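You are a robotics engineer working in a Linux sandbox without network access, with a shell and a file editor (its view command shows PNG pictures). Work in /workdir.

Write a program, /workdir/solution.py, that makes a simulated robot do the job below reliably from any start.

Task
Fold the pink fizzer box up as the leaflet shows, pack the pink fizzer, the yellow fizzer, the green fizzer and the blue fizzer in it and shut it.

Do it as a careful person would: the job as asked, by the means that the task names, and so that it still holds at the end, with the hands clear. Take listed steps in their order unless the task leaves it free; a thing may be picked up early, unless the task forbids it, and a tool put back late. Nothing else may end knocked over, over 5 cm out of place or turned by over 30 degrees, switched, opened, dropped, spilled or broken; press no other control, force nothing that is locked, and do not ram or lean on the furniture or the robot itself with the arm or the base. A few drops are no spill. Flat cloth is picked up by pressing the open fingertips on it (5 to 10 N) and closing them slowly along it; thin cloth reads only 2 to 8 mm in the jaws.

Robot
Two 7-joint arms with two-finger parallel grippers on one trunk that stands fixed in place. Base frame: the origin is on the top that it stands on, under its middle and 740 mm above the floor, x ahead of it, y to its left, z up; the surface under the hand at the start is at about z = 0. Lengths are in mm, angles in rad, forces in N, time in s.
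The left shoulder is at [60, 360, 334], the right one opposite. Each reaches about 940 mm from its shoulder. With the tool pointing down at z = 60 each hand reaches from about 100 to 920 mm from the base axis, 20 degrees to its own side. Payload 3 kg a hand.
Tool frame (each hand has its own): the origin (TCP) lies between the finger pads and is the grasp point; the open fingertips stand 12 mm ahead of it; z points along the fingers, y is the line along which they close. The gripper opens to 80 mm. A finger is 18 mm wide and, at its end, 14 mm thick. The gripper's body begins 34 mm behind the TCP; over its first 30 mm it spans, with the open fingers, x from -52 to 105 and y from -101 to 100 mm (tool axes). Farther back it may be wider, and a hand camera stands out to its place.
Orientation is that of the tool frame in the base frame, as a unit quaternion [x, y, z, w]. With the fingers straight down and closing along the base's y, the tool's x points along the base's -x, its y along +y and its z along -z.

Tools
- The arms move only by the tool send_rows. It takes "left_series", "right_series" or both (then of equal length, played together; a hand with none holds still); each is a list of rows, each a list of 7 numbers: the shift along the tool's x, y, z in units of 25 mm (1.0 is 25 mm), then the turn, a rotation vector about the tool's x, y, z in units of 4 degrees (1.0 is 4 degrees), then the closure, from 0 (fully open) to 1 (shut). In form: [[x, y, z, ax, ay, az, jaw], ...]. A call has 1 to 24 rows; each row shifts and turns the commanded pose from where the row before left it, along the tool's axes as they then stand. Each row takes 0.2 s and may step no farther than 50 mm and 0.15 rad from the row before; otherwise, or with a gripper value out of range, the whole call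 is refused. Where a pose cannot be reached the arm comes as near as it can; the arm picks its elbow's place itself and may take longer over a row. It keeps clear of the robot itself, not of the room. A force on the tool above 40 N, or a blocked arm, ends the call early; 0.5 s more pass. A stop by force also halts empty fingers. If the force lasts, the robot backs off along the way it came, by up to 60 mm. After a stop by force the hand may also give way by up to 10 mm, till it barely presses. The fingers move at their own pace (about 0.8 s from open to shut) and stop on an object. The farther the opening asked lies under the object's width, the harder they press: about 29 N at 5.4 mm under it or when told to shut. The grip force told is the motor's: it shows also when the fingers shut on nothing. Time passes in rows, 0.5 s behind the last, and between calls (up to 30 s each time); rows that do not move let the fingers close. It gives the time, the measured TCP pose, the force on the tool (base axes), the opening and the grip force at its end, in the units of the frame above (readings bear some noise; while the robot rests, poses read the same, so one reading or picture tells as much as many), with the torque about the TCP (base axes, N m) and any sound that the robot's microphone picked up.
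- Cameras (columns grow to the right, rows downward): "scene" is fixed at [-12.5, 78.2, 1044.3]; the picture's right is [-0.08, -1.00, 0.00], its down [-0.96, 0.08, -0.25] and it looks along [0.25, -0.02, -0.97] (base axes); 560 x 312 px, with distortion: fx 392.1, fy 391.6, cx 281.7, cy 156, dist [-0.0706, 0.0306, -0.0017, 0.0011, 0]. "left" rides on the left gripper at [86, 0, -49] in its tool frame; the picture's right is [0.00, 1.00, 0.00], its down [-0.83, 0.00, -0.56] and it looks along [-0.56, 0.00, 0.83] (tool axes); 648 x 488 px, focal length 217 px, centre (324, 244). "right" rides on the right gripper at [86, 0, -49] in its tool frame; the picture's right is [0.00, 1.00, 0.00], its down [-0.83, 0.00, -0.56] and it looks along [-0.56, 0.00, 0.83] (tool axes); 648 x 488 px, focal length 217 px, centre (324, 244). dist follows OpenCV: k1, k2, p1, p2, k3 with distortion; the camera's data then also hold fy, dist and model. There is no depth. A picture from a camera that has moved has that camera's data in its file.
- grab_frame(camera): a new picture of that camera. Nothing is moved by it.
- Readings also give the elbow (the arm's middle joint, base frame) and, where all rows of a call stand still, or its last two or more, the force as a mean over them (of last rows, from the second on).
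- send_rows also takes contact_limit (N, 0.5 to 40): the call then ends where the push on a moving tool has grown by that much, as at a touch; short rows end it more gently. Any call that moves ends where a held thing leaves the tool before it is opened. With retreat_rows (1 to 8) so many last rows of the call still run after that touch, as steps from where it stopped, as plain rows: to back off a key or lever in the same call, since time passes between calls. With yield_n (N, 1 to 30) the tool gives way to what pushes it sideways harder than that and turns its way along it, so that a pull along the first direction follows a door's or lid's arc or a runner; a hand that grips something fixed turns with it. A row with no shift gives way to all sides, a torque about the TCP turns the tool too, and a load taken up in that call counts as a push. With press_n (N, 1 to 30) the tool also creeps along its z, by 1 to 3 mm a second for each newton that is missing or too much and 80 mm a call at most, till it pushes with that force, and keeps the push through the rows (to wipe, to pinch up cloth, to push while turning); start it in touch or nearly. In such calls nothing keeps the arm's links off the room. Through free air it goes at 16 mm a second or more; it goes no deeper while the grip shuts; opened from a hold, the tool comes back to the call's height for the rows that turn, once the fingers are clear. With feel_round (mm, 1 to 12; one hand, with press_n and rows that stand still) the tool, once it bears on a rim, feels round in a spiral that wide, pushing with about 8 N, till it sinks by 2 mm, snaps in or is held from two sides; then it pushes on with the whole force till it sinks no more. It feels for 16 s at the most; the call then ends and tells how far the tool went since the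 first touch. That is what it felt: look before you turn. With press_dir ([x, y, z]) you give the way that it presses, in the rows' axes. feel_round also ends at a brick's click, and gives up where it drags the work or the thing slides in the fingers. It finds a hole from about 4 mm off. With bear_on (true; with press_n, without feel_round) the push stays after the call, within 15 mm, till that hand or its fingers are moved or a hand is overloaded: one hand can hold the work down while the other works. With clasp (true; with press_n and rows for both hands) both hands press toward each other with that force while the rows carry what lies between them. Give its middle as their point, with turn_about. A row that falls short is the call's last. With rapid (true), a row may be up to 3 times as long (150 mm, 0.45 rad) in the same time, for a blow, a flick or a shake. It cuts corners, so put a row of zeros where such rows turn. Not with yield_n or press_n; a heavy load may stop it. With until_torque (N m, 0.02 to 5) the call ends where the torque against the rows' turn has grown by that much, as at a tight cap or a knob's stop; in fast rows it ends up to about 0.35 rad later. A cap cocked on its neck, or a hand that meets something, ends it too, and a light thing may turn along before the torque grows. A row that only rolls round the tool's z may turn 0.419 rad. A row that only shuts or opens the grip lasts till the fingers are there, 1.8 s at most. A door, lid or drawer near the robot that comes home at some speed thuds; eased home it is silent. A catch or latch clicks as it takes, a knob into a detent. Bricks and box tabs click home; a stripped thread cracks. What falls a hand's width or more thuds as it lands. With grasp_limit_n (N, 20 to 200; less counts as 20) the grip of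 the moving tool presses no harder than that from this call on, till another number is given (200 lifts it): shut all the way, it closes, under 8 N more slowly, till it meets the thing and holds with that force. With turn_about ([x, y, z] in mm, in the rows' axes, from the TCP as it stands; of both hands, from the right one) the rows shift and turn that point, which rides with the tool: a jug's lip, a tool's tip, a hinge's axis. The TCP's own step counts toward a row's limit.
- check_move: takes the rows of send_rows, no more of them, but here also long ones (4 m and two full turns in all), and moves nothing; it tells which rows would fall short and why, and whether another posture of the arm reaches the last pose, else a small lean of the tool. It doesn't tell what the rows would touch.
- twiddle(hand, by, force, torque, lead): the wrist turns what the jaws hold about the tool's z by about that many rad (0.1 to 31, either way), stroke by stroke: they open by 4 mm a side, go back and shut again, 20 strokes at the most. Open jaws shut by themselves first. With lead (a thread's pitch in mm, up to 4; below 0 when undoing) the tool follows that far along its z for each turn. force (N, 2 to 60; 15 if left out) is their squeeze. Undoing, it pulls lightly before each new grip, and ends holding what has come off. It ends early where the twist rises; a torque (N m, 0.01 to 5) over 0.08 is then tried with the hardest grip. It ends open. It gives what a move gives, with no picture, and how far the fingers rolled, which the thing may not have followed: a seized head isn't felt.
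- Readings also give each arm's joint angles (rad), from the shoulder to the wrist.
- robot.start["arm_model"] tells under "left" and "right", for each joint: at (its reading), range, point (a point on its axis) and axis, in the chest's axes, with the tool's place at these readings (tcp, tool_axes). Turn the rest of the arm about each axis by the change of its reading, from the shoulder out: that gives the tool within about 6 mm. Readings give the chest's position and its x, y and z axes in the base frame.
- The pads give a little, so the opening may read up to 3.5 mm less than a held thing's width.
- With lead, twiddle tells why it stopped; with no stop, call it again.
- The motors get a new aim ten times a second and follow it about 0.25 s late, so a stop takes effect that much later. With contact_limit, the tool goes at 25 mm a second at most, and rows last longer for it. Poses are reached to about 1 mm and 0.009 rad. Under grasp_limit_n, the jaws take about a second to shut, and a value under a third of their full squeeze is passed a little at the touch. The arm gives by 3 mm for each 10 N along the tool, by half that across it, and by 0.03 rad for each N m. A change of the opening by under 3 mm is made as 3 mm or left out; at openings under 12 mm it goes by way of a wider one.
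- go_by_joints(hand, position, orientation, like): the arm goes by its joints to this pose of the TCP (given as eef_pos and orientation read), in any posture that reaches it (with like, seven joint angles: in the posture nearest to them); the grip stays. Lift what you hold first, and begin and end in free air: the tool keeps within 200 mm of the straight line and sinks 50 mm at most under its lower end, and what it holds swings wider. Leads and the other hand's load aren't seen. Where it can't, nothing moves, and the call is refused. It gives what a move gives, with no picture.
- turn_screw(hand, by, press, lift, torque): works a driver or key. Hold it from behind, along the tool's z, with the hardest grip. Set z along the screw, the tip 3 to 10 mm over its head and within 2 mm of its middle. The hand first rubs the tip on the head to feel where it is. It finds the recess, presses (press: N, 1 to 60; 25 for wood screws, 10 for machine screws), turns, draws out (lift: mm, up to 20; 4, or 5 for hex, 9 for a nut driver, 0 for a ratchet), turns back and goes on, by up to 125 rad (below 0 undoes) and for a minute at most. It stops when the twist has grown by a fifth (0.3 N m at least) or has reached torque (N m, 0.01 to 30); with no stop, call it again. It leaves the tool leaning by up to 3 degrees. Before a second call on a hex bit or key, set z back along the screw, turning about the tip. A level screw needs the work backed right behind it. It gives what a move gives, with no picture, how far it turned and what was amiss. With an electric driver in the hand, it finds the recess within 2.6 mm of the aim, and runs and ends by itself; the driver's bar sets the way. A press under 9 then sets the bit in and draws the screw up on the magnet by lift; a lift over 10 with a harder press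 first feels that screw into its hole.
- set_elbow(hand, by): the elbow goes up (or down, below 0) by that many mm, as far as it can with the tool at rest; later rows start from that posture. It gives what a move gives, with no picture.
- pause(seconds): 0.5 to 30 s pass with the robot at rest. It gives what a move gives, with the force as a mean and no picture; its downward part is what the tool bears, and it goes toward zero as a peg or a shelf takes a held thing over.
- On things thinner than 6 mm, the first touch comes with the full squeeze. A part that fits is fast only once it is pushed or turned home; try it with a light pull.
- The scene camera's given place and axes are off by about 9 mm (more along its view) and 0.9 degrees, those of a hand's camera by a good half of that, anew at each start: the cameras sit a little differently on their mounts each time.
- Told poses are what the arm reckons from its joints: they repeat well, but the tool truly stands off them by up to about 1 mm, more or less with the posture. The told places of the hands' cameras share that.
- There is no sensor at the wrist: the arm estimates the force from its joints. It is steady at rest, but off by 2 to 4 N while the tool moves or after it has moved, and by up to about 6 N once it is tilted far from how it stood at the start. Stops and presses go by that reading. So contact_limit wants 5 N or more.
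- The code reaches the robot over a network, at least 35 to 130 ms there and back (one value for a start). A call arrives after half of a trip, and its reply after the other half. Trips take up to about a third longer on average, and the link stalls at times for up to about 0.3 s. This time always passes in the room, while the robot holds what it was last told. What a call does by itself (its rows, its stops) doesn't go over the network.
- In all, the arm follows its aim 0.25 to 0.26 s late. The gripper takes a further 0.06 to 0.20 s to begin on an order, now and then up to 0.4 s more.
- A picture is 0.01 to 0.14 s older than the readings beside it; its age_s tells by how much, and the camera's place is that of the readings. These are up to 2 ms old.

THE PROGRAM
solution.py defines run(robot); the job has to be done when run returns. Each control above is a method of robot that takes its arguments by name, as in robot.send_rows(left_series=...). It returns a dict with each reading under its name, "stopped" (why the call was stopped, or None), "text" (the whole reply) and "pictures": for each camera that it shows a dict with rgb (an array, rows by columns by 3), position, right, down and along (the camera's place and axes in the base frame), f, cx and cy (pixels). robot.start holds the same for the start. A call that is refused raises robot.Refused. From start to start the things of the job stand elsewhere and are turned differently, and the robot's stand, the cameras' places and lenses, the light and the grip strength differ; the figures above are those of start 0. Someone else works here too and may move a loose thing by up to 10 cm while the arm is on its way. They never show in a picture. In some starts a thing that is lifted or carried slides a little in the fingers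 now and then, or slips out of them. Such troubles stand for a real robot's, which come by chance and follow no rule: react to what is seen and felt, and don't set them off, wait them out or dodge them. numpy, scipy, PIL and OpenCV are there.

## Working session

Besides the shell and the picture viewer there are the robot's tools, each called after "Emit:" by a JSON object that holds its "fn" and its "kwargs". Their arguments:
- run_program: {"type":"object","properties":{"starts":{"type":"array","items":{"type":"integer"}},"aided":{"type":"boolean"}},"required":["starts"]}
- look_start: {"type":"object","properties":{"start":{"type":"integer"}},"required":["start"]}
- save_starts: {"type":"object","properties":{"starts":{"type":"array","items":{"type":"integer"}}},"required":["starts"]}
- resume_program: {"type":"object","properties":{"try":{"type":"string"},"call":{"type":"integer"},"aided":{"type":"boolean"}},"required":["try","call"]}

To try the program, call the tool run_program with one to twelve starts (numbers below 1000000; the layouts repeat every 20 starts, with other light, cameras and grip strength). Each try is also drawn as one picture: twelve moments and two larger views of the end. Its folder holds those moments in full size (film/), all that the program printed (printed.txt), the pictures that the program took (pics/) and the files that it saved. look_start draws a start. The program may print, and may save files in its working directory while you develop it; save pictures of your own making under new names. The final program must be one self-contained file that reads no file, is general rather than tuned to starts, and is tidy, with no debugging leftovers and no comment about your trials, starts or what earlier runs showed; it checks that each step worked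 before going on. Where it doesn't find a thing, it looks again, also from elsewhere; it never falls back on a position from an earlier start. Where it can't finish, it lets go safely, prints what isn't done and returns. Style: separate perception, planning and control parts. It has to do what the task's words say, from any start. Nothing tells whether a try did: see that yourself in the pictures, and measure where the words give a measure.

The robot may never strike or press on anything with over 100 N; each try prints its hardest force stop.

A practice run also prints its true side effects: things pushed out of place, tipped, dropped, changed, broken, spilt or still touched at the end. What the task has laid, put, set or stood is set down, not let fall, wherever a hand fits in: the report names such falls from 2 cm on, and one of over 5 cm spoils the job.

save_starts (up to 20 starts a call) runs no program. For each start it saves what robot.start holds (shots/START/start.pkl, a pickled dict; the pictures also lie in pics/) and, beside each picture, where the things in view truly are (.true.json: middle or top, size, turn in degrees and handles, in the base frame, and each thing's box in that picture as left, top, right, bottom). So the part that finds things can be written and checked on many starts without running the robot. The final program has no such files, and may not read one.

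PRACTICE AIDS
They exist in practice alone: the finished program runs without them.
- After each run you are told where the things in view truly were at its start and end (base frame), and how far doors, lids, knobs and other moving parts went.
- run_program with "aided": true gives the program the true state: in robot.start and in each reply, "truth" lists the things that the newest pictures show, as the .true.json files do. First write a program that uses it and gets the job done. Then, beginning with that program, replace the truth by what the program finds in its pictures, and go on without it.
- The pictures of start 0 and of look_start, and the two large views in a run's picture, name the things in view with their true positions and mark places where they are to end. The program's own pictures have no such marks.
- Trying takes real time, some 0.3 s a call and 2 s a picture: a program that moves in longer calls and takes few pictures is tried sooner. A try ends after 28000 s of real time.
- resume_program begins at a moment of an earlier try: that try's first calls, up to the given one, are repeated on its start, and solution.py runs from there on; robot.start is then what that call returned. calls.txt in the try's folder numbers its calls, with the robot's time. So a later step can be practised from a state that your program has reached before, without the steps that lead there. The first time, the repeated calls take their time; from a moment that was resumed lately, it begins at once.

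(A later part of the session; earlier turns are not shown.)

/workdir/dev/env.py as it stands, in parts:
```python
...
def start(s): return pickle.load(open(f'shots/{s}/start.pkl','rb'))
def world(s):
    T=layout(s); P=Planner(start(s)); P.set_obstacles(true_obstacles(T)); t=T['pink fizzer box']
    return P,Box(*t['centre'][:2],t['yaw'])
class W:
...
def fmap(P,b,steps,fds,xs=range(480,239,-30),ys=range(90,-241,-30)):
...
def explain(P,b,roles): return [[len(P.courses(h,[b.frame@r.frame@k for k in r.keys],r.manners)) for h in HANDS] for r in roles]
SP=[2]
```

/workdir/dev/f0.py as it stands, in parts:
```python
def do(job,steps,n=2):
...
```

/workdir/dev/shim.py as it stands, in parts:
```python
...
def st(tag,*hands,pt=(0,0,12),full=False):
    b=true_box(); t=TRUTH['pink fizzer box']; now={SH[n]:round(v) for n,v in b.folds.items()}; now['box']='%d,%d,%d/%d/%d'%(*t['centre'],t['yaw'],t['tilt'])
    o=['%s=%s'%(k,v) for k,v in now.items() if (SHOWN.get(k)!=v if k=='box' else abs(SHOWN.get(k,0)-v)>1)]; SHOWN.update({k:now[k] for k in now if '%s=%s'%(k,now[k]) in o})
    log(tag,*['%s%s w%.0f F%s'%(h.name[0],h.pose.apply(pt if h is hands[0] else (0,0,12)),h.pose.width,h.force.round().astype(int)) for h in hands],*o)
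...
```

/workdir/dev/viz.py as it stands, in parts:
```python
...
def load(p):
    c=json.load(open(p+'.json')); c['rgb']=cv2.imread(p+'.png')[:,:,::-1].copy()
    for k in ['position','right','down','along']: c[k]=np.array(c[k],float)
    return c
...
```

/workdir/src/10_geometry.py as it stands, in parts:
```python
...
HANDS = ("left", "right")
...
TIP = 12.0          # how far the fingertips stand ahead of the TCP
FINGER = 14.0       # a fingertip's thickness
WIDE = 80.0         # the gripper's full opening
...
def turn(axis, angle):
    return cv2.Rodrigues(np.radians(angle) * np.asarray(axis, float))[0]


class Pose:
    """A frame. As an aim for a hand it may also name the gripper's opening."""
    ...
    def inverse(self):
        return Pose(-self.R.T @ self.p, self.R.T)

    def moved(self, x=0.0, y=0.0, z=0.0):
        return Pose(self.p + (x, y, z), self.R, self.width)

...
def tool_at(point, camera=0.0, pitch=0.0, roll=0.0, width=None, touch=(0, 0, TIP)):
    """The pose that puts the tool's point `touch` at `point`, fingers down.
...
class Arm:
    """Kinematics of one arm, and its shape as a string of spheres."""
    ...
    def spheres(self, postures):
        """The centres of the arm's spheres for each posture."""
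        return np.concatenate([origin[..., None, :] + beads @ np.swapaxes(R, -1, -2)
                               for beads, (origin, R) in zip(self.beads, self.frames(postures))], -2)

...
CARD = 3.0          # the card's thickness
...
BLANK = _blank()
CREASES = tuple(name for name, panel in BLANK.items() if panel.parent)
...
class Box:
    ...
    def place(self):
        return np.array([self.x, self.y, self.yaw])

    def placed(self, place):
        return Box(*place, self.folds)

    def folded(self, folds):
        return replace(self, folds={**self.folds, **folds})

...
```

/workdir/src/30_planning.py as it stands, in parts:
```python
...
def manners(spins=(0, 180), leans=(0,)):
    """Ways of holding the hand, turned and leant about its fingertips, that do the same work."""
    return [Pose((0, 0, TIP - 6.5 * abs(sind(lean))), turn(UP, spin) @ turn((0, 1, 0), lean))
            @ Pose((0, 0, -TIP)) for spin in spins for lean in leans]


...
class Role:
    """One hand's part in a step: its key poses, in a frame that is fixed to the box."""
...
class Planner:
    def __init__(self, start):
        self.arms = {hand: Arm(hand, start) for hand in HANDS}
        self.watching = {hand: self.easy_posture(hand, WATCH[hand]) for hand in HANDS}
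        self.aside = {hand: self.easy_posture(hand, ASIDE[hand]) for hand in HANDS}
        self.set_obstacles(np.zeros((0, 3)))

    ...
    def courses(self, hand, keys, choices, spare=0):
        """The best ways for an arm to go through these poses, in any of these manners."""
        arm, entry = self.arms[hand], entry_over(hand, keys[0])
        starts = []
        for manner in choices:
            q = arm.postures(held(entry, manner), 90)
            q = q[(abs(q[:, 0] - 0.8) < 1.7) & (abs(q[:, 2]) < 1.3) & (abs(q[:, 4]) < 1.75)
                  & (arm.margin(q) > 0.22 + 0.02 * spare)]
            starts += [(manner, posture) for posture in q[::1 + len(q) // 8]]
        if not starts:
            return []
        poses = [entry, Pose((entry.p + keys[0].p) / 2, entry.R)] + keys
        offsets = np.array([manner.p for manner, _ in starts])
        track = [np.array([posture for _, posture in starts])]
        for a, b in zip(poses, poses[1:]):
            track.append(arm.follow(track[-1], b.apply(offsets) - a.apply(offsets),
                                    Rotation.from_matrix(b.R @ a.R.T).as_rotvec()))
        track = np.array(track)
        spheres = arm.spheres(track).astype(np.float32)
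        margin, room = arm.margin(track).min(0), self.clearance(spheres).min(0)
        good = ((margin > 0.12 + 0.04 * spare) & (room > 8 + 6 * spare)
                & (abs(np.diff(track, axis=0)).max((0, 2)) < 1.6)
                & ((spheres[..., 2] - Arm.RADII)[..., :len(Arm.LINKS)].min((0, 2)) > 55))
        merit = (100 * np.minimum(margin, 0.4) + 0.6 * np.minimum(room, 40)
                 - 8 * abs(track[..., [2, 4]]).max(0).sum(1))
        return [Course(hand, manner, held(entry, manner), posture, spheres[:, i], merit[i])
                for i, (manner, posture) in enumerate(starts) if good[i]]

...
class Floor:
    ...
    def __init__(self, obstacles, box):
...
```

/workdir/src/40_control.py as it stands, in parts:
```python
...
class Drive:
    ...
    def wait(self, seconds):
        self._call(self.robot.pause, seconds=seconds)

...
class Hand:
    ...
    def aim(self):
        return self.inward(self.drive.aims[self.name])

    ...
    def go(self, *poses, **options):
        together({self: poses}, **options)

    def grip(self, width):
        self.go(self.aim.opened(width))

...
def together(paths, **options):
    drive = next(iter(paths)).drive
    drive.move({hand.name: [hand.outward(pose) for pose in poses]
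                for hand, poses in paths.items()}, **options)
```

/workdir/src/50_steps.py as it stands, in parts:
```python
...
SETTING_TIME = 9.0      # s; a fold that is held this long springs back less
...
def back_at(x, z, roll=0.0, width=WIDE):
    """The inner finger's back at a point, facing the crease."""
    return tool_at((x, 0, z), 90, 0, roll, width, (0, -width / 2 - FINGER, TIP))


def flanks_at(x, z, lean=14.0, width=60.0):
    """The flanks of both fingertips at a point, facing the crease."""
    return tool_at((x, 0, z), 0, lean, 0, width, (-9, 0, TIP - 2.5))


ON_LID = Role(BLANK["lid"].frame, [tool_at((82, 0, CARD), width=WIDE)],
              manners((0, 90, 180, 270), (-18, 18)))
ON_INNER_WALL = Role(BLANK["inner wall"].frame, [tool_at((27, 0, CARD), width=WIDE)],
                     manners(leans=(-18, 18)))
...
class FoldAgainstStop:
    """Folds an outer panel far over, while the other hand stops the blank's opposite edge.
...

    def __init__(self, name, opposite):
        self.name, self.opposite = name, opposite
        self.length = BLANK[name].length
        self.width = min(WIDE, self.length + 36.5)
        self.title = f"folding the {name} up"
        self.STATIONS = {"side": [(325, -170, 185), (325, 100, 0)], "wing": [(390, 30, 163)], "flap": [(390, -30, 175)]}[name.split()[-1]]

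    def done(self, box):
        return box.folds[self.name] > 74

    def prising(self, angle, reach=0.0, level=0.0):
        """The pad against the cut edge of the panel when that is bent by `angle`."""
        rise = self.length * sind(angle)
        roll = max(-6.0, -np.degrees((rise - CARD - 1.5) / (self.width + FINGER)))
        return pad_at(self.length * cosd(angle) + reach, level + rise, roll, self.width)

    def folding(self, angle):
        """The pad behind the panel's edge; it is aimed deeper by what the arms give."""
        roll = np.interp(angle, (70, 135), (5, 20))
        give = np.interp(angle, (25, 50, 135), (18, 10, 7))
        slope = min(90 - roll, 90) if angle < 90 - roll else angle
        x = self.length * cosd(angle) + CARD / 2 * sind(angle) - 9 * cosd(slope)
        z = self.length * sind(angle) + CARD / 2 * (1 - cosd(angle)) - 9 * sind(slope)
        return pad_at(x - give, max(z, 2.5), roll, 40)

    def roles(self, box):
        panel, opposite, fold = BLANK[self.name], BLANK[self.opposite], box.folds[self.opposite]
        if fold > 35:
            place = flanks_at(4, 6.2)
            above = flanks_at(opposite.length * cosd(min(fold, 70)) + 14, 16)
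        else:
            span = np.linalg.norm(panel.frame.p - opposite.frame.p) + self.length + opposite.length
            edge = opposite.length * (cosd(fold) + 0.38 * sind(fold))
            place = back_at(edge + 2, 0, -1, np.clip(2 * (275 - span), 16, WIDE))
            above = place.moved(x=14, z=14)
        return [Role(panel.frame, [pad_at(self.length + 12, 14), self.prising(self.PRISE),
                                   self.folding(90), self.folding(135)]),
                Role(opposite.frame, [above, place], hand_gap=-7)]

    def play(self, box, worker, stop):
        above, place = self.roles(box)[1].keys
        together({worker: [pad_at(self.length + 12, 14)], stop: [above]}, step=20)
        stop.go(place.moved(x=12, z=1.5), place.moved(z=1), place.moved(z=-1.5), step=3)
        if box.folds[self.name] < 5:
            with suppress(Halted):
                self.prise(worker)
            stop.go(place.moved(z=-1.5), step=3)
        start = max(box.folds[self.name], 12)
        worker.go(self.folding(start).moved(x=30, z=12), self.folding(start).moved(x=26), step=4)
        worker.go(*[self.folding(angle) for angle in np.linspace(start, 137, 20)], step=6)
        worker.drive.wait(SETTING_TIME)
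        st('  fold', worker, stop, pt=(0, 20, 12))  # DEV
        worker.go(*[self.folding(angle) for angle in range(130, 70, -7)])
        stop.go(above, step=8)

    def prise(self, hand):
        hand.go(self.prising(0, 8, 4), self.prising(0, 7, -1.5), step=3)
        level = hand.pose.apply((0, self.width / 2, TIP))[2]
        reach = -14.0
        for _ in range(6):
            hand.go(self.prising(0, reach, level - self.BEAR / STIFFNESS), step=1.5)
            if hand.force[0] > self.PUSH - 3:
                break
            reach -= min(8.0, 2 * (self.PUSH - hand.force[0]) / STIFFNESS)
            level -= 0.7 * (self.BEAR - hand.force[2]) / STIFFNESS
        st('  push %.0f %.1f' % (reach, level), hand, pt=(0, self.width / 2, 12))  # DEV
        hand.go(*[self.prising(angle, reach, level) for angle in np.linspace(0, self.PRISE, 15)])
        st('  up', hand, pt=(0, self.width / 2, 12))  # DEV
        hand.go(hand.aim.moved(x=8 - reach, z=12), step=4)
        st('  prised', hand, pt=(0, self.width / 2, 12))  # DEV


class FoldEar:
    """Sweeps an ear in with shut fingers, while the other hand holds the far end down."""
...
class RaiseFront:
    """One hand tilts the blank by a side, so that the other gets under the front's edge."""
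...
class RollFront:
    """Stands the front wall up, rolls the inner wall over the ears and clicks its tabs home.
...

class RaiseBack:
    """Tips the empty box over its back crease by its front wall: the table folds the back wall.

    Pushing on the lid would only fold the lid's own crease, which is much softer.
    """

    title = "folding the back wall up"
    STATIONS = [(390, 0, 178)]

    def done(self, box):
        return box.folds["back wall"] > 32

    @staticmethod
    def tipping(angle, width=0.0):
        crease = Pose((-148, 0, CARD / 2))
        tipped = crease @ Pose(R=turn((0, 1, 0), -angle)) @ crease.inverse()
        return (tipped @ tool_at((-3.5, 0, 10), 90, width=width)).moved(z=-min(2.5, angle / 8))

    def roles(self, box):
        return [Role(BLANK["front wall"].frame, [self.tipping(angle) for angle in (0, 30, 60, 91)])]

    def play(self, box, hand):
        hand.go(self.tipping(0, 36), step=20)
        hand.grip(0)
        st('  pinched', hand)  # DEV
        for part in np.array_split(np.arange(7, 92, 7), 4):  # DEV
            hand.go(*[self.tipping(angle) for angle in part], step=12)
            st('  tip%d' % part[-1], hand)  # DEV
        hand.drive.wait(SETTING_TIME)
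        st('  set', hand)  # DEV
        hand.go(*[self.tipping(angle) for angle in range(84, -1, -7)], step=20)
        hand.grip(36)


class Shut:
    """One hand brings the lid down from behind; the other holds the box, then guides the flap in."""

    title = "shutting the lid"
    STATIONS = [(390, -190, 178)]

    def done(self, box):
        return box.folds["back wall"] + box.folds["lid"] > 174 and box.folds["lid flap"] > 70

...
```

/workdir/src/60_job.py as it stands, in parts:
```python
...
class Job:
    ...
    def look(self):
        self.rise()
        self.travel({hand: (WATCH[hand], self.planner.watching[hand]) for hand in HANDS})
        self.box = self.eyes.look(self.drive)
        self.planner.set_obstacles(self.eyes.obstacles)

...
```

View /workdir/runs/078_start13/film.png

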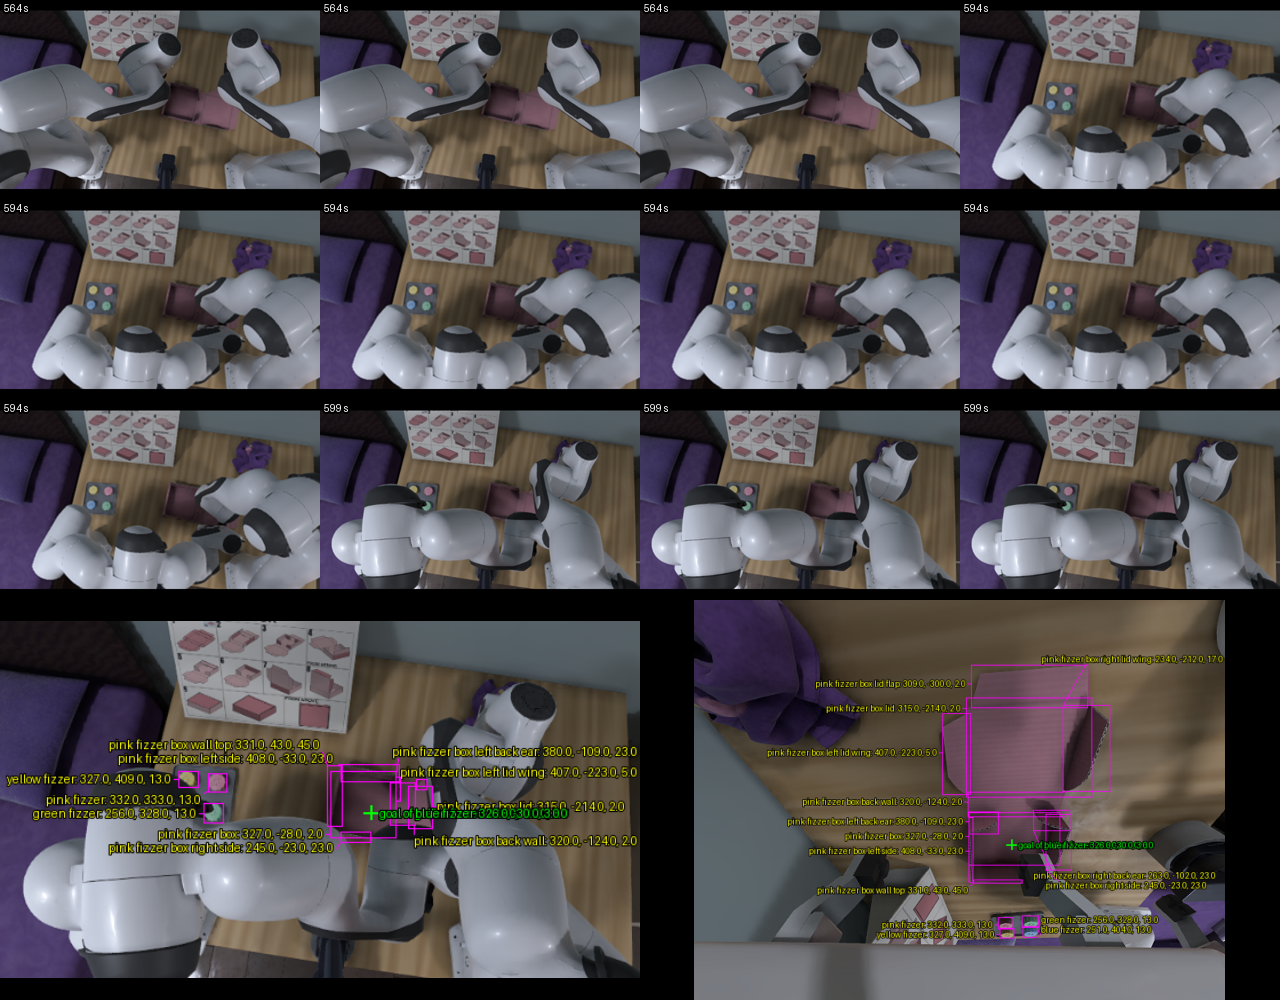

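```bash
cd /workdir && cat > dev/gaps.py <<'E'
exec(open('dev/env.py').read())
d=glob.glob('runs/%s*'%sys.argv[1])[0]; s=int(d.split('start')[1])%20
P,b=world(s); C=pickle.load(open(d+'/calls.pkl','rb'))
np.set_printoptions(precision=2)
for i in range(int(sys.argv[2]),min(len(C),int(sys.argv[3]))):
    k,kw,q,p=C[i]; S={h:P.arms[h].spheres(q[h]) for h in HANDS}
    G=np.linalg.norm(S['left'][:,None]-S['right'],axis=2)-Arm.RADII[:,None]-Arm.RADII
    print(i,k,'gap %.0f'%G.min(),*np.unravel_index(G.argmin(),G.shape),*[(p[h][0].round().astype(int).tolist(),q[h].round(2).tolist()) for h in HANDS])
E
python3 dev/gaps.py 078 2 20
```

```text
2 rows gap 54 40 32 ([194, -211, 90], [1.87, 0.54, -0.48, 2.13, 0.0, 0.48, 1.35]) ([392, -227, 91], [1.13, 0.04, -0.73, 2.82, 0.16, 0.33, -1.23])
3 rows gap 52 40 32 ([195, -211, 24], [1.81, 0.69, -0.41, 2.09, 0.05, 0.36, 1.35]) ([393, -228, 28], [0.93, 0.32, -0.38, 2.73, 0.78, 0.21, -1.69])
4 rows gap 32 40 32 ([216, -213, 14], [1.75, 0.72, -0.4, 2.06, 0.06, 0.35, 1.31]) ([393, -227, 28], [0.93, 0.32, -0.38, 2.73, 0.78, 0.21, -1.69])
5 rows gap 30 40 32 ([216, -213, 14], [1.75, 0.72, -0.39, 2.06, 0.06, 0.35, 1.31]) ([391, -227, 14], [0.85, 0.37, -0.29, 2.7, 0.87, 0.17, -1.77])
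6 rows gap 18 40 32 ([211, -214, 14], [1.76, 0.72, -0.39, 2.06, 0.06, 0.35, 1.32]) ([375, -226, 15], [0.84, 0.35, -0.24, 2.74, 0.91, 0.14, -1.78])
7 rows gap 16 40 32 ([207, -214, 14], [1.76, 0.72, -0.39, 2.06, 0.06, 0.36, 1.32]) ([370, -225, 14], [0.83, 0.35, -0.21, 2.76, 0.94, 0.12, -1.79])
8 rows gap 14 40 32 ([203, -214, 14], [1.76, 0.72, -0.38, 2.06, 0.06, 0.36, 1.32]) ([365, -225, 15], [0.82, 0.35, -0.19, 2.77, 0.96, 0.1, -1.8])
9 rows gap -3 40 32 ([204, -214, 14], [1.76, 0.72, -0.38, 2.06, 0.06, 0.36, 1.32]) ([355, -224, 32], [0.82, 0.34, -0.04, 2.71, 1.68, -0.08, -2.39])
10 rows gap -9 40 32 ([205, -216, 14], [1.78, 0.73, -0.4, 2.05, 0.05, 0.36, 1.34]) ([344, -233, 15], [0.83, 0.35, -0.12, 2.78, 1.29, 0.03, -2.01])
11 rows gap -9 40 32 ([207, -214, 14], [1.86, 0.75, -0.48, 2.06, 0.2, 0.36, 1.22]) ([347, -232, 15], [0.84, 0.35, -0.13, 2.78, 1.28, 0.03, -1.99])
12 rows gap -9 40 32 ([209, -213, 14], [1.88, 0.76, -0.49, 2.06, 0.2, 0.35, 1.23]) ([347, -232, 16], [0.85, 0.34, -0.14, 2.78, 1.25, 0.05, -1.98])
13 rows gap -9 40 32 ([210, -213, 63], [1.92, 0.64, -0.55, 2.1, 0.16, 0.43, 1.23]) ([347, -231, 74], [2.04, 0.33, -1.32, 2.88, 1.08, 0.36, -1.76])
14 rows gap 21 21 13 ([210, -164, 178], [1.78, 0.21, -0.44, 2.29, -0.26, 0.6, 1.46]) ([404, -231, 201], [2.46, 0.66, -2.0, 2.75, 0.8, 0.88, -1.65])
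15 other gap 21 21 13 ([210, -164, 178], [1.78, 0.21, -0.44, 2.29, -0.26, 0.6, 1.46]) ([404, -231, 201], [2.46, 0.66, -2.0, 2.75, 0.8, 0.88, -1.65])
```

```bash
cd /workdir && python3 - <<'E'
p='src/50_steps.py'; s=open(p).read()
s=s.replace("""            with suppress(Halted):
                self.prise(worker)
            stop.go(place.moved(z=-1.5), step=3)
""","""            self.prise(worker)
            stop.go(place.moved(z=2.5), step=2)
            worker.go(self.prising(self.PRISE, 8, 12), step=4)
            st('  prised', worker, stop, pt=(0, self.width / 2, 12))  # DEV
            stop.go(place.moved(z=-1.5), step=3)
""")
s=s.replace("""        hand.go(hand.aim.moved(x=8 - reach, z=12), step=4)
        st('  prised', hand, pt=(0, self.width / 2, 12))  # DEV
""","")
open(p,'w').write(s)
E
sh dev/rs f2 071 302
```

```text
(no output)
```

Emit:
{"fn": "resume_program", "kwargs": {"try": "071_start13", "call": 302, "aided": true}}

```text
start 13: the program ran to its end; ended at 979 s after 60 calls; force stops 0; side effects: none; picture: runs/079_start13/film.png
truly, at the start (base frame, mm): pink fizzer box middle [327.0, -59.0, 2.0], turned 171.0 degrees; pink fizzer middle [332.0, 333.0, 13.0], turned 94.0 degrees; pink fizzer box inside top [327.0, -61.0, 3.0], turned 171.0 degrees; yellow fizzer middle [327.0, 409.0, 13.0], turned 94.0 degrees; green fizzer middle [256.0, 328.0, 13.0], turned 94.0 degrees; blue fizzer middle [251.0, 404.0, 13.0], turned 94.0 degrees; fizzer box leaflet middle [599.0, 249.0, 133.0], turned -88.0 degrees; pink fizzer box left front ear middle [443.0, 22.0, 2.0], turned to -0.0 degrees (shut 90.0, open 0.0); pink fizzer box left side middle [429.0, -75.0, 2.0], turned to 0.0 degrees (shut 90.0, open 0.0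); pink fizzer box inner wall middle [349.0, 84.0, 2.0], turned to 0.0 degrees (shut 90.0, open 0.0); pink fizzer box wall top middle [345.0, 60.0, 2.0], turned to -0.0 degrees (shut 90.0, open 0.0); pink fizzer box front wall middle [341.0, 35.0, 2.0], turned to -0.0 degrees (shut 90.0, open 0.0); fizzer tray middle [292.0, 368.0, 6.0], turned 94.0 degrees; pink fizzer box left back ear middle [414.0, -169.0, 2.0], turned to 0.0 degrees (shut 90.0, open 0.0); pink fizzer box right front ear middle [240.0, 53.0, 2.0], turned to -0.0 degrees (shut 90.0, open 0.0); pink fizzer box back wall middle [312.0, -154.0, 2.0], turned to -0.0 degrees (shut 90.0, open 0.0)
truly, at the end (base frame, mm): pink fizzer box middle [329.0, -13.0, 2.0], turned 176.0 degrees; pink fizzer middle [332.0, 333.0, 13.0], turned 94.0 degrees; pink fizzer box inside top [329.0, -15.0, 3.0], turned 176.0 degrees; green fizzer middle [256.0, 328.0, 13.0], turned 94.0 degrees; pink fizzer box wall top middle [333.0, 58.0, 45.0], turned to 85.4 degrees (shut 90.0, open 0.0); pink fizzer box left lid wing middle [396.0, -207.0, 18.0], turned to 81.7 degrees (shut 90.0, open 0.0); pink fizzer box front wall middle [333.0, 61.0, 23.0], turned to 89.3 degrees (shut 90.0, open 0.0); pink fizzer box inner wall middle [333.0, 54.0, 24.0], turned to 93.6 degrees (shut 90.0, open 0.0); pink fizzer box left back ear middle [382.0, -94.0, 23.0], turned to 73.7 degrees (shut 90.0, open 0.0); pink fizzer box lid middle [317.0, -199.0, 2.0], turned to -0.0 degrees (shut 90.0, open 0.0); pink fizzer box lid flap middle [312.0, -285.0, 2.0], turned to 1.1 degrees (shut 90.0, open 0.0); pink fizzer box left side middle [410.0, -18.0, 23.0], turned to 89.3 degrees (shut 90.0, open 0.0); pink fizzer box back wall middle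 [323.0, -109.0, 2.0], turned to 0.0 degrees (shut 90.0, open 0.0); pink fizzer box right side middle [247.0, -8.0, 23.0], turned to 88.8 degrees (shut 90.0, open 0.0); pink fizzer box right lid wing middle [237.0, -197.0, 17.0], turned to 77.7 degrees (shut 90.0, open 0.0); pink fizzer box right back ear middle [265.0, -88.0, 23.0], turned to 72.2 degrees (shut 90.0, open 0.0)
truly, parts that move: pink fizzer box left front ear turns from 90 (shut) to 0 (open) degrees: -0 at the start, -0 to -0 on the way, -0 at the end; pink fizzer box left side turns from 90 (shut) to 0 (open) degrees: 0 at the start, 0 to 89.6 on the way, 89.3 at the end; pink fizzer box inner wall turns from 90 (shut) to 0 (open) degrees: 0 at the start, 0 to 93.6 on the way, 93.6 at the end; pink fizzer box wall top turns from 90 (shut) to 0 (open) degrees: -0 at the start, -0 to 85.5 on the way, 85.4 at the end; pink fizzer box front wall turns from 90 (shut) to 0 (open) degrees: -0 at the start, -0 to 89.3 on the way, 89.3 at the end; pink fizzer box left back ear turns from 90 (shut) to 0 (open) degrees: 0 at the start, 0 to 73.9 on the way, 73.7 at the end; pink fizzer box right front ear turns from 90 (shut) to 0 (open) degrees: -0 at the start, -0 to -0 on the way, -0 at the end; pink fizzer box back wall turns from 90 (shut) to 0 (open) degrees: -0 at the start, -0.1 to -0 on the way, 0 at the end
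```

```bash
cd /workdir && sh dev/lg
```

```text
look t=564 n=2 fw=89 wt=86 iw=94 Rs=89 RFe=90 RBe=72 Rw=78 Ls=90 LFe=90 LBe=74 box=325,-23,2/175/0
== folding the left lid wing up 0.1s 
   cast rc la
   gap 53 l m0.71 room 37 r m0.22 room inf
  push -27 -0.2 r[17.7  0.6  1.5] w74 F[27 -2  4] Rw=92 Lw=2 box=311,-22,3/175/1
  up r[ 6.5  0.4 18. ] w72 F[18  6 14] Rw=81 Lw=17 box=316,-21,2/176/0
  prised r[29.6  9.9 12. ] w72 F[-3  1 -1] l[20.6  7.1  7.4] w60 F[-1  0 -2] Rw=78 Lw=10 box=323,-11,2/177/0
   HALT n=16 out of reach
   ! right hand: row 6 (row 6: joint 6, 7 at its end (1 is at the shoulder); short by 4.0 mm and 0.035 rad)
   TROUBLE out of reach
   HALT n=17 out of reach
   ! right hand: row 1 (row 1: joint 6, 7 at its end (1 is at the shoulder); short by 11.0 mm and 0.0 rad)
   HALT n=18 out of reach
   ! left hand: row 1 (row 1: the arm would meet the other arm; short by 15.0 mm and 0.0 rad)
   ! right hand: row 1 (row 1: joint 6, 7 at its end (1 is at the shoulder); short by 20.0 mm and 0.0 rad)
look t=607 n=23 box=331,-13,2/177/0
30.808949947357178 10.4
look t=638 n=26
10.4 77.7
look t=668 n=29
10.4 77.7
look t=699 n=32
10.4 77.7
== folding the left lid wing up 0.0s 
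   cast rc la
   gap 53 l m0.77 room 52 r m0.27 room inf
  fold r[-23.8   0.1  21.1] w40 F[2 1 0] l[14.   0.9  1.9] w60 F[5 0 2] Rw=82 Lw=137 box=327,-13,3/177/1
look t=917 n=54 Rw=78 Lw=82 box=329,-13,2/176/0
227.41121554374695 81.7
look t=948 n=57
81.7 77.7
look t=978 n=60
81.7 77.7
```

```bash
cd /workdir && python3 dev/gaps.py 079 6 16; python3 - <<'E'
import pickle,numpy as np
s=pickle.load(open('/workdir/shots/13/start.pkl','rb'))
print(s['arm_model']['left']['range'],s['arm_model']['right']['range'])
E
```

```text
6 rows gap 18 40 32 ([211, -214, 14], [1.77, 0.73, -0.4, 2.06, 0.07, 0.35, 1.31]) ([375, -226, 14], [0.84, 0.36, -0.24, 2.74, 0.92, 0.14, -1.79])
7 rows gap 16 40 32 ([207, -214, 14], [1.77, 0.72, -0.4, 2.06, 0.08, 0.36, 1.31]) ([370, -225, 14], [0.83, 0.35, -0.22, 2.75, 0.95, 0.12, -1.8])
8 rows gap 15 40 32 ([204, -214, 14], [1.77, 0.72, -0.39, 2.06, 0.08, 0.36, 1.31]) ([367, -225, 15], [0.83, 0.35, -0.2, 2.76, 0.96, 0.11, -1.8])
9 rows gap -10 40 32 ([210, -214, 14], [1.78, 0.73, -0.4, 2.06, 0.07, 0.35, 1.32]) ([354, -224, 26], [0.48, 0.38, 0.25, 2.67, 1.77, -0.16, -2.54])
10 rows gap -2 40 32 ([207, -218, 19], [1.78, 0.72, -0.41, 2.05, 0.06, 0.36, 1.32]) ([344, -208, 17], [0.02, 0.61, 0.69, 2.46, 2.08, -0.47, -2.92])
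11 rows gap 26 21 2 ([207, -218, 19], [1.78, 0.72, -0.41, 2.05, 0.06, 0.36, 1.32]) ([380, -214, 24], [-0.06, 0.66, 0.7, 2.34, 2.17, -0.54, -3.12])
12 rows gap 28 21 2 ([207, -219, 15], [1.78, 0.73, -0.41, 2.05, 0.06, 0.36, 1.32]) ([380, -214, 25], [-0.06, 0.66, 0.7, 2.34, 2.17, -0.54, -3.12])
13 rows gap 32 21 2 ([207, -218, 15], [1.78, 0.73, -0.41, 2.05, 0.06, 0.36, 1.32]) ([393, -216, 18], [0.04, 0.7, 0.48, 2.14, 2.59, -0.57, -3.62])
14 rows gap 20 21 2 ([207, -218, 35], [1.8, 0.68, -0.43, 2.07, 0.05, 0.38, 1.32]) ([393, -217, 24], [0.01, 0.68, 0.5, 2.15, 2.6, -0.57, -3.63])
15 rows gap 15 21 2 ([207, -219, 47], [1.81, 0.66, -0.44, 2.07, 0.04, 0.4, 1.32]) ([390, -217, 32], [0.0, 0.66, 0.52, 2.18, 2.6, -0.57, -3.62])
[[-2.86234, 2.86234], [-1.72788, 1.72788], [-2.86234, 2.86234], [0.10472, 3.03687], [-2.86234, 2.86234], [-0.57596, 3.12414], [-3.64774, 2.07694]] [[-2.86234, 2.86234], [-1.72788, 1.72788], [-2.86234, 2.86234], [0.10472, 3.03687], [-2.86234, 2.86234], [-0.57596, 3.12414], [-3.64774, 2.07694]]
```

```bash
cd /workdir && python3 - <<'E'
p='src/50_steps.py'; s=open(p).read()
s=s.replace("""        self.width = min(WIDE, self.length + 36.5)""","""        self.width = WIDE if self.length > 40 else 58.0""")
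s=s.replace("""        roll = max(-6.0, -np.degrees((rise - CARD - 1.5) / (self.width + FINGER)))
""","""        roll = max(np.interp(angle, (21, self.PRISE), (-6, 0)),
                   -np.degrees((rise - CARD - 1.5) / (self.width + FINGER)))
""")
s=s.replace("hand_gap=-7)","hand_gap=-5)")
s=s.replace("""        worker.drive.wait(SETTING_TIME)
        st('  fold',""","""        for angle in (145, 155, 165, 175):  # DEV
            worker.go(self.folding(angle).moved(x=7), step=3); st('  a%d' % angle, worker, pt=(0, 20, 12))  # DEV
        worker.drive.wait(SETTING_TIME)
        st('  fold',""")
open(p,'w').write(s)
E
cat > dev/f2.py <<'E'
def run(robot):
    job=Job(robot); job.look()
    F=FoldAgainstStop; F.done=lambda s,b:False
    do(job,[F('left lid wing','right lid wing')],1)
E
sh dev/rs f2 071 302
```

```text
(no output)
```

Emit:
{"fn": "resume_program", "kwargs": {"try": "071_start13", "call": 302, "aided": true}}

```text
start 13: the program ran to its end; ended at 627 s after 30 calls; force stops 0; side effects: none; picture: runs/080_start13/film.png
truly, at the start (base frame, mm): pink fizzer box middle [327.0, -59.0, 2.0], turned 171.0 degrees; pink fizzer middle [332.0, 333.0, 13.0], turned 94.0 degrees; pink fizzer box inside top [327.0, -61.0, 3.0], turned 171.0 degrees; yellow fizzer middle [327.0, 409.0, 13.0], turned 94.0 degrees; green fizzer middle [256.0, 328.0, 13.0], turned 94.0 degrees; blue fizzer middle [251.0, 404.0, 13.0], turned 94.0 degrees; fizzer box leaflet middle [599.0, 249.0, 133.0], turned -88.0 degrees; pink fizzer box left front ear middle [443.0, 22.0, 2.0], turned to -0.0 degrees (shut 90.0, open 0.0); pink fizzer box left side middle [429.0, -75.0, 2.0], turned to 0.0 degrees (shut 90.0, open 0.0); pink fizzer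 box inner wall middle [349.0, 84.0, 2.0], turned to 0.0 degrees (shut 90.0, open 0.0); pink fizzer box wall top middle [345.0, 60.0, 2.0], turned to -0.0 degrees (shut 90.0, open 0.0); pink fizzer box front wall middle [341.0, 35.0, 2.0], turned to -0.0 degrees (shut 90.0, open 0.0); fizzer tray middle [292.0, 368.0, 6.0], turned 94.0 degrees; pink fizzer box left back ear middle [414.0, -169.0, 2.0], turned to 0.0 degrees (shut 90.0, open 0.0); pink fizzer box right front ear middle [240.0, 53.0, 2.0], turned to -0.0 degrees (shut 90.0, open 0.0); pink fizzer box back wall middle [312.0, -154.0, 2.0], turned to -0.0 degrees (shut 90.0, open 0.0)
truly, at the end (base frame, mm): pink fizzer box middle [321.0, -22.0, 2.0], turned 176.0 degrees; pink fizzer middle [332.0, 333.0, 13.0], turned 94.0 degrees; pink fizzer box inside top [321.0, -24.0, 3.0], turned 176.0 degrees; green fizzer middle [256.0, 328.0, 13.0], turned 94.0 degrees; pink fizzer box wall top middle [327.0, 49.0, 45.0], turned to 85.5 degrees (shut 90.0, open 0.0); pink fizzer box left lid wing middle [381.0, -216.0, 17.0], turned to 102.6 degrees (shut 90.0, open 0.0); pink fizzer box front wall middle [327.0, 52.0, 23.0], turned to 89.3 degrees (shut 90.0, open 0.0); pink fizzer box inner wall middle [326.0, 45.0, 24.0], turned to 93.5 degrees (shut 90.0, open 0.0); pink fizzer box left back ear middle [374.0, -104.0, 23.0], turned to 73.9 degrees (shut 90.0, open 0.0); pink fizzer box lid middle [307.0, -208.0, 2.0], turned to 0.0 degrees (shut 90.0, open 0.0); pink fizzer box left side middle [403.0, -28.0, 23.0], turned to 89.6 degrees (shut 90.0, open 0.0); pink fizzer box lid flap middle [301.0, -293.0, 2.0], turned to 0.4 degrees (shut 90.0, open 0.0); pink fizzer box back wall middle [314.0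, -117.0, 2.0], turned to -0.0 degrees (shut 90.0, open 0.0); pink fizzer box right side middle [240.0, -16.0, 23.0], turned to 88.8 degrees (shut 90.0, open 0.0); pink fizzer box right lid wing middle [227.0, -204.0, 17.0], turned to 77.8 degrees (shut 90.0, open 0.0); pink fizzer box right back ear middle [257.0, -95.0, 23.0], turned to 72.5 degrees (shut 90.0, open 0.0)
truly, parts that move: pink fizzer box left front ear turns from 90 (shut) to 0 (open) degrees: -0 at the start, -0 to -0 on the way, -0 at the end; pink fizzer box left side turns from 90 (shut) to 0 (open) degrees: 0 at the start, 0 to 89.6 on the way, 89.6 at the end; pink fizzer box inner wall turns from 90 (shut) to 0 (open) degrees: 0 at the start, 0 to 93.5 on the way, 93.5 at the end; pink fizzer box wall top turns from 90 (shut) to 0 (open) degrees: -0 at the start, -0 to 85.5 on the way, 85.5 at the end; pink fizzer box front wall turns from 90 (shut) to 0 (open) degrees: -0 at the start, -0 to 89.3 on the way, 89.3 at the end; pink fizzer box left back ear turns from 90 (shut) to 0 (open) degrees: 0 at the start, 0 to 73.9 on the way, 73.9 at the end; pink fizzer box right front ear turns from 90 (shut) to 0 (open) degrees: -0 at the start, -0 to -0 on the way, -0 at the end; pink fizzer box back wall turns from 90 (shut) to 0 (open) degrees: -0 at the start, -0.1 to -0 on the way, -0 at the end
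```

```bash
cd /workdir && sh dev/lg; python3 dev/gaps.py 080 8 12
```

```text
look t=564 n=2 fw=89 wt=86 iw=94 Rs=89 RFe=90 RBe=72 Rw=78 Ls=90 LFe=90 LBe=74 box=325,-23,2/175/0
== folding the left lid wing up 0.1s 
   cast rc la
   gap 53 l m0.72 room 38 r m0.22 room inf
  push -28 -1.9 r[16.9  0.2  1.4] w61 F[27 -1  1] Rw=92 Lw=2 box=309,-23,3/175/1
  up r[ 1.6  0.1 16.6] w58 F[-1  1 -2] Rw=78 Lw=7 box=318,-22,2/177/0
  prised r[37.1  0.9 31.4] w58 F[0 0 0] l[11.5  0.1  4.1] w60 F[-1  1 -2] box=320,-21,2/177/0
  a145 r[-19.5   0.9  18.9] w40 F[-1  1  4] Rw=82 Lw=136 box=318,-21,2/176/0
  a155 r[-21.9   0.7  15.3] w40 F[-2  1  6] Lw=146
  a165 r[-24.    1.   11.6] w39 F[ 0 -1  6] Lw=157
  a175 r[-24.8   0.8   8. ] w39 F[-5 -1 12] Lw=168
  fold r[-24.7   0.8   7.6] w39 F[-4  0 10] l[13.5  1.1  2.1] w60 F[ 3 -2  3] Lw=172 box=319,-21,2/176/0
look t=627 n=30 Rw=78 Lw=103 box=321,-22,2/176/0
8 rows gap 22 40 32 ([204, -214, 14], [1.76, 0.72, -0.38, 2.06, 0.06, 0.36, 1.33]) ([373, -226, 14], [0.83, 0.35, -0.22, 2.75, 0.94, 0.13, -1.8])
9 rows gap -5 40 32 ([215, -214, 14], [1.75, 0.72, -0.39, 2.05, 0.06, 0.36, 1.31]) ([357, -224, 28], [0.94, 0.29, -0.27, 2.81, 1.01, 0.09, -1.8])
10 rows gap -7 40 32 ([217, -212, 16], [1.75, 0.72, -0.4, 2.06, 0.06, 0.36, 1.32]) ([357, -224, 28], [0.94, 0.29, -0.27, 2.81, 1.01, 0.09, -1.8])
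11 rows gap 32 40 32 ([217, -212, 16], [1.75, 0.72, -0.4, 2.06, 0.06, 0.36, 1.32]) ([392, -227, 43], [1.03, 0.28, -0.46, 2.77, 0.78, 0.17, -1.67])
```

```bash
cd /workdir && python3 - <<'E'
import re
p='src/50_steps.py'; s=open(p).read()
s=s.replace("""        for angle in (145, 155, 165, 175):  # DEV
            worker.go(self.folding(angle).moved(x=7), step=3); st('  a%d' % angle, worker, pt=(0, 20, 12))  # DEV
""","")
s=s.replace("""    def __init__(self, name, opposite):
        self.name, self.opposite = name, opposite
""","""    def __init__(self, name, opposite, rest):
        self.name, self.opposite, self.rest = name, opposite, rest
        self.overfold = 24 + 1.5 * rest
""")
s=s.replace("return box.folds[self.name] > 74","return box.folds[self.name] > self.rest - 8")
s=s.replace("give = np.interp(angle, (25, 50, 135), (18, 10, 7))","give = np.interp(angle, (25, 50, 125, 150), (18, 10, 7, 0))")
s=s.replace("self.folding(90), self.folding(135)]","self.folding(90), self.folding(self.overfold)]")
s=s.replace("np.linspace(start, 137, 20)","np.linspace(start, self.overfold, 20)")
s=s.replace("for angle in range(130, 70, -7)])\n        stop.go","for angle in np.linspace(self.overfold, 78, 9)])\n        stop.go")
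s=s.replace("np.linspace(0, self.PRISE, 15)","np.linspace(0, self.PRISE, 11)")
a=s.index('class RaiseBack:'); b=s.index('class Shut:')
s=s[:a]+'''class RaiseBack:
    """Tips the empty box over its back crease, while the other hand stops the lid from sliding.

    Pushing on the lid would only fold the lid's own crease, which is much softer.
    """

    title = "folding the back wall up"
    STATIONS = [(390, 0, 178)]
    LAST = 77

    def done(self, box):
        return box.folds["back wall"] > 24

    @staticmethod
    def tipping(angle, width=0.0):
        crease = Pose((-148, 0, CARD / 2))
        tipped = crease @ Pose(R=turn((0, 1, 0), -angle)) @ crease.inverse()
        give = np.interp(angle, (0, 14, 50, 77), (0, 7, 7, 3))
        return (tipped @ tool_at((-3.5, 0, 10), 90, width=width)).moved(x=-give)

    def roles(self, box):
        return [Role(BLANK["front wall"].frame,
                     [self.tipping(angle) for angle in np.linspace(0, self.LAST, 4)]),
                Role(BLANK["lid flap"].frame, [flanks_at(16, 24, 30), flanks_at(2, 11, 30)], manners([0]))]

    def play(self, box, hand, stop):
        above, place = self.roles(box)[1].keys
        together({hand: [self.tipping(0, 36)], stop: [above]}, step=20)
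        stop.go(place.moved(x=10), place, step=4)
        hand.grip(0)
        st('  pinched', hand, stop)  # DEV
        for part in np.array_split(np.linspace(7, self.LAST, 11), 4):  # DEV
            hand.go(*[self.tipping(angle) for angle in part], step=12)
            st('  tip%d' % part[-1], hand, stop)  # DEV
        hand.drive.wait(SETTING_TIME)
        st('  set', hand)  # DEV
        hand.go(*[self.tipping(angle) for angle in np.linspace(self.LAST, 0, 12)], step=20)
        hand.grip(36)


'''+s[b:]
open(p,'w').write(s)
p='src/30_planning.py'; s=open(p).read()
s=s.replace("""                & (abs(np.diff(track, axis=0)).max((0, 2)) < 1.6)
""","""                & (abs(np.diff(track, axis=0)).max((0, 2)) < 1.6) & (track[..., 3].min(0) > 0.85)
""")
open(p,'w').write(s)
E
cat > dev/f1.py <<'E'
def stages():
    F=FoldAgainstStop
    return [[F('right side','left side',87),F('left side','right side',87)],[FoldEar(e,h) for e in CREASES if 'ear' in e for h in(ON_INNER_WALL,ON_LID)['front' in e:]],[RaiseFront('left'),RaiseFront('right')],[RollFront('left'),RollFront('right')],
      [F('right lid wing','left lid wing',92),F('left lid wing','right lid wing',92),F('lid flap','front wall',98)],[RaiseBack()],[Shut()]]
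def run(robot):
    job=Job(robot); job.look()
    for s in stages()[:UPTO]:
        if not do(job,s,len(s)): break
UPTO=6
E
cat > dev/t.py <<'E'
exec(open('dev/env.py').read())
P,b=world(13)
f={n:90 for n in CREASES}; f.update({'back wall':0,'lid':0}); b=b.folded(f)
SP[0]=1
fmap(P,b,[W(RaiseBack())],(40,55,70,85,100,115,130))
E
python3 dev/t.py; python3 dev/gaps.py 077 7 10
```

```text
480 ......0000.. .....00000.. .....000.... ............ ............ ............ ............
450 .....000000. ....0000000. .....000000. ............ ............ ............ ............
420 ...000000000 ....00000000 ....00000000 .....000101. ............ ...00....... ....0.......
390 ..00000000.. ...000000000 000000000000 000000000000 00000....... ..000....... ...00.......
360 000000000... 000000000... 000000000000 000000000000 000000110010 000000...... .00000......
330 00000000.... 0000000..... 000000000000 000000000001 000000101000 000000...... 0000000.....
300 .000000..... 000000...... 0000000....0 000000000000 000000100001 000000000001 00000000....
270 ..0000...... 00000....... 000000...... 000000000000 000000001000 000010000001 0000000000..
240 ...00....... 00000....... 00000....... 000000...... 000000000000 000000000000 000000000000
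7 rows gap 129 21 46 ([369, -17, 125], [0.94, 0.56, 0.1, 1.85, -0.39, 1.51, 1.28]) ([330, -330, 412], [0.31, -0.95, -0.14, 2.64, -0.12, 1.46, -1.33])
8 rows gap 96 19 46 ([372, -66, 147], [1.08, 0.9, 0.05, 1.31, -0.45, 2.05, 1.23]) ([330, -330, 413], [0.31, -0.95, -0.14, 2.64, -0.12, 1.46, -1.33])
9 rows gap 114 19 46 ([375, -105, 152], [1.33, 1.45, -0.55, 0.5, -0.19, 2.5, 0.83]) ([330, -330, 413], [0.31, -0.95, -0.14, 2.64, -0.12, 1.46, -1.33])
```

```bash
cd /workdir && cat > dev/t.py <<'E'
exec(open('dev/env.py').read())
P,b=world(13)
f={n:90 for n in CREASES}; f.update({'back wall':0,'lid':0}); b=b.folded(f)
SP[0]=1
class R(RaiseBack):
    def __init__(s,last,stop,lean=0): s.LAST,s.stop,s.lean=last,stop,lean
    def roles(s,box):
        r=RaiseBack.roles(s,box); r[0].manners=manners(leans=(-s.lean,s.lean) if s.lean else (0,))
        return [r[0],Role(BLANK['lid flap'].frame,[s.stop.moved(x=14,z=14),s.stop])]
fmap(P,b,[W(R(60,flanks_at(2,11,30))),W(R(60,back_at(2,11,21,20))),W(R(77,back_at(2,11,21,20))),W(R(60,flanks_at(2,11,14)))],(40,55,70,85,100,115,130))
print(explain(P,b.placed((369,-21,183)),R(77,flanks_at(2,11,30)).roles(b)))
E
python3 dev/t.py
```

```text
480 ......0000.. .....00000.. .....000.... ............ ............ ............ ............
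450 .....000000. ....0000000. .....00004b. ............ ............ ............ ............
420 ...000000000 ....00000000 ....0000000b .....334407. ............ ...00....... ....0.......
390 ..00000000.. ...000000000 000000000000 000000000000 33332....... ..000....... ...00.......
360 000000000... 000000000... 000000000000 000000000b1b 03333b700040 000000...... .00000......
330 00000000.... 0000000..... 000000000000 000000000004 0023337340b0 002900...... 0000000.....
300 .000000..... 000000...... 0000000....0 000000000000 000000730b07 0003222a0937 00000000....
270 ..0000...... 00000....... 000000...... 000000000003 000000004000 0000f322f004 0000900000..
240 ...00....... 00000....... 00000....... 000000...... 000000000000 00003b33000b 000020000030
[[6, 4], [0, 8]]
```

```bash
cd /workdir && python3 - <<'E'
p='src/50_steps.py'; s=open(p).read()
a=s.index('class RaiseBack:'); b=s.index('class Shut:')
s=s[:a]+'''class RaiseBack:
    """Rears the empty box up on its back crease, while the other hand stops the lid's far end.

    Pushing on the lid instead would only fold the lid's own crease, which is much softer.
    """

    title = "folding the back wall up"
    STATIONS = [(390, -30, 175)]
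    ABOVE, STOP = flanks_at(20, 16), flanks_at(2, 6.2)

    def done(self, box):
        return box.folds["back wall"] > 24

    @staticmethod
    def rearing(angle, give=None):
        """The fingertips on the front wall; they are aimed deeper by what the arms give."""
        if give is None:
            give = np.interp(angle, (0, 15, 40, 85), (13, 19, 12, 5))
        x, _, z = turn((0, 1, 0), -angle) @ (149.5 - give, 0, 17)
        return tool_at((x - 148, 0, z + CARD / 2), 0, 5, 0, 60, (-8, 0, TIP - 1))

    def roles(self, box):
        return [Role(BLANK["front wall"].frame, [self.rearing(0, -14), self.rearing(45), self.rearing(85)]),
                Role(BLANK["lid flap"].frame, [self.ABOVE, self.STOP])]

    def play(self, box, worker, stop):
        together({worker: [self.rearing(0, -14)], stop: [self.ABOVE]}, step=20)
        stop.go(self.STOP.moved(x=12, z=1.5), self.STOP.moved(z=1.5), step=3)
        arc = [self.rearing(angle) for angle in range(0, 86, 5)]
        worker.go(arc[0], step=4)
        st('  pushed', worker, stop)  # DEV
        for i in range(0, 18, 3):  # DEV
            worker.go(*arc[i:i + 3])
            st('  tip%d' % (5 * i + 10), worker, stop)  # DEV
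        worker.drive.wait(SETTING_TIME)
        st('  set', worker)  # DEV
        worker.go(*arc[::-1])
        st('  down', worker, stop)  # DEV
        together({worker: [self.rearing(0, -14)], stop: [self.ABOVE]}, step=3)


'''+s[b:]
open(p,'w').write(s)
E
cat > dev/t.py <<'E'
exec(open('dev/env.py').read())
P,b=world(13)
f={n:90 for n in CREASES}; f.update({'back wall':0,'lid':0}); b=b.folded(f)
SP[0]=1
fmap(P,b,[W(RaiseBack()),W(FoldAgainstStop('lid flap','front wall',98))],(40,55,70,85,100,115,130))
E
python3 dev/t.py; sh dev/rs f1 076 364
```

```text
480 ......0000.. .....00000.. .....000.... ............ ............ ............ ............
450 .....000000. ....0000000. .....000023. ............ ............ ............ ............
420 ...000000000 ....00000000 ....00000001 .....013333. ............ ...02....... ....0.......
390 ..00000000.. ...000000000 000000000000 222200013333 13333....... ..130....... ...10.......
360 000000000... 000000000... 000000000000 000000000113 011333333331 001112...... .00100......
330 00000000.... 0000000..... 000000000000 000000000001 001113333333 000113...... 0001100.....
300 .000000..... 000000...... 0000000....0 000000000000 000000011133 000001333332 00000120....
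270 ..0000...... 00000....... 000000...... 000000000000 000000000111 000000133333 0000001332..
240 ...00....... 00000....... 00000....... 000000...... 000000000001 000000111133 000000133333
```

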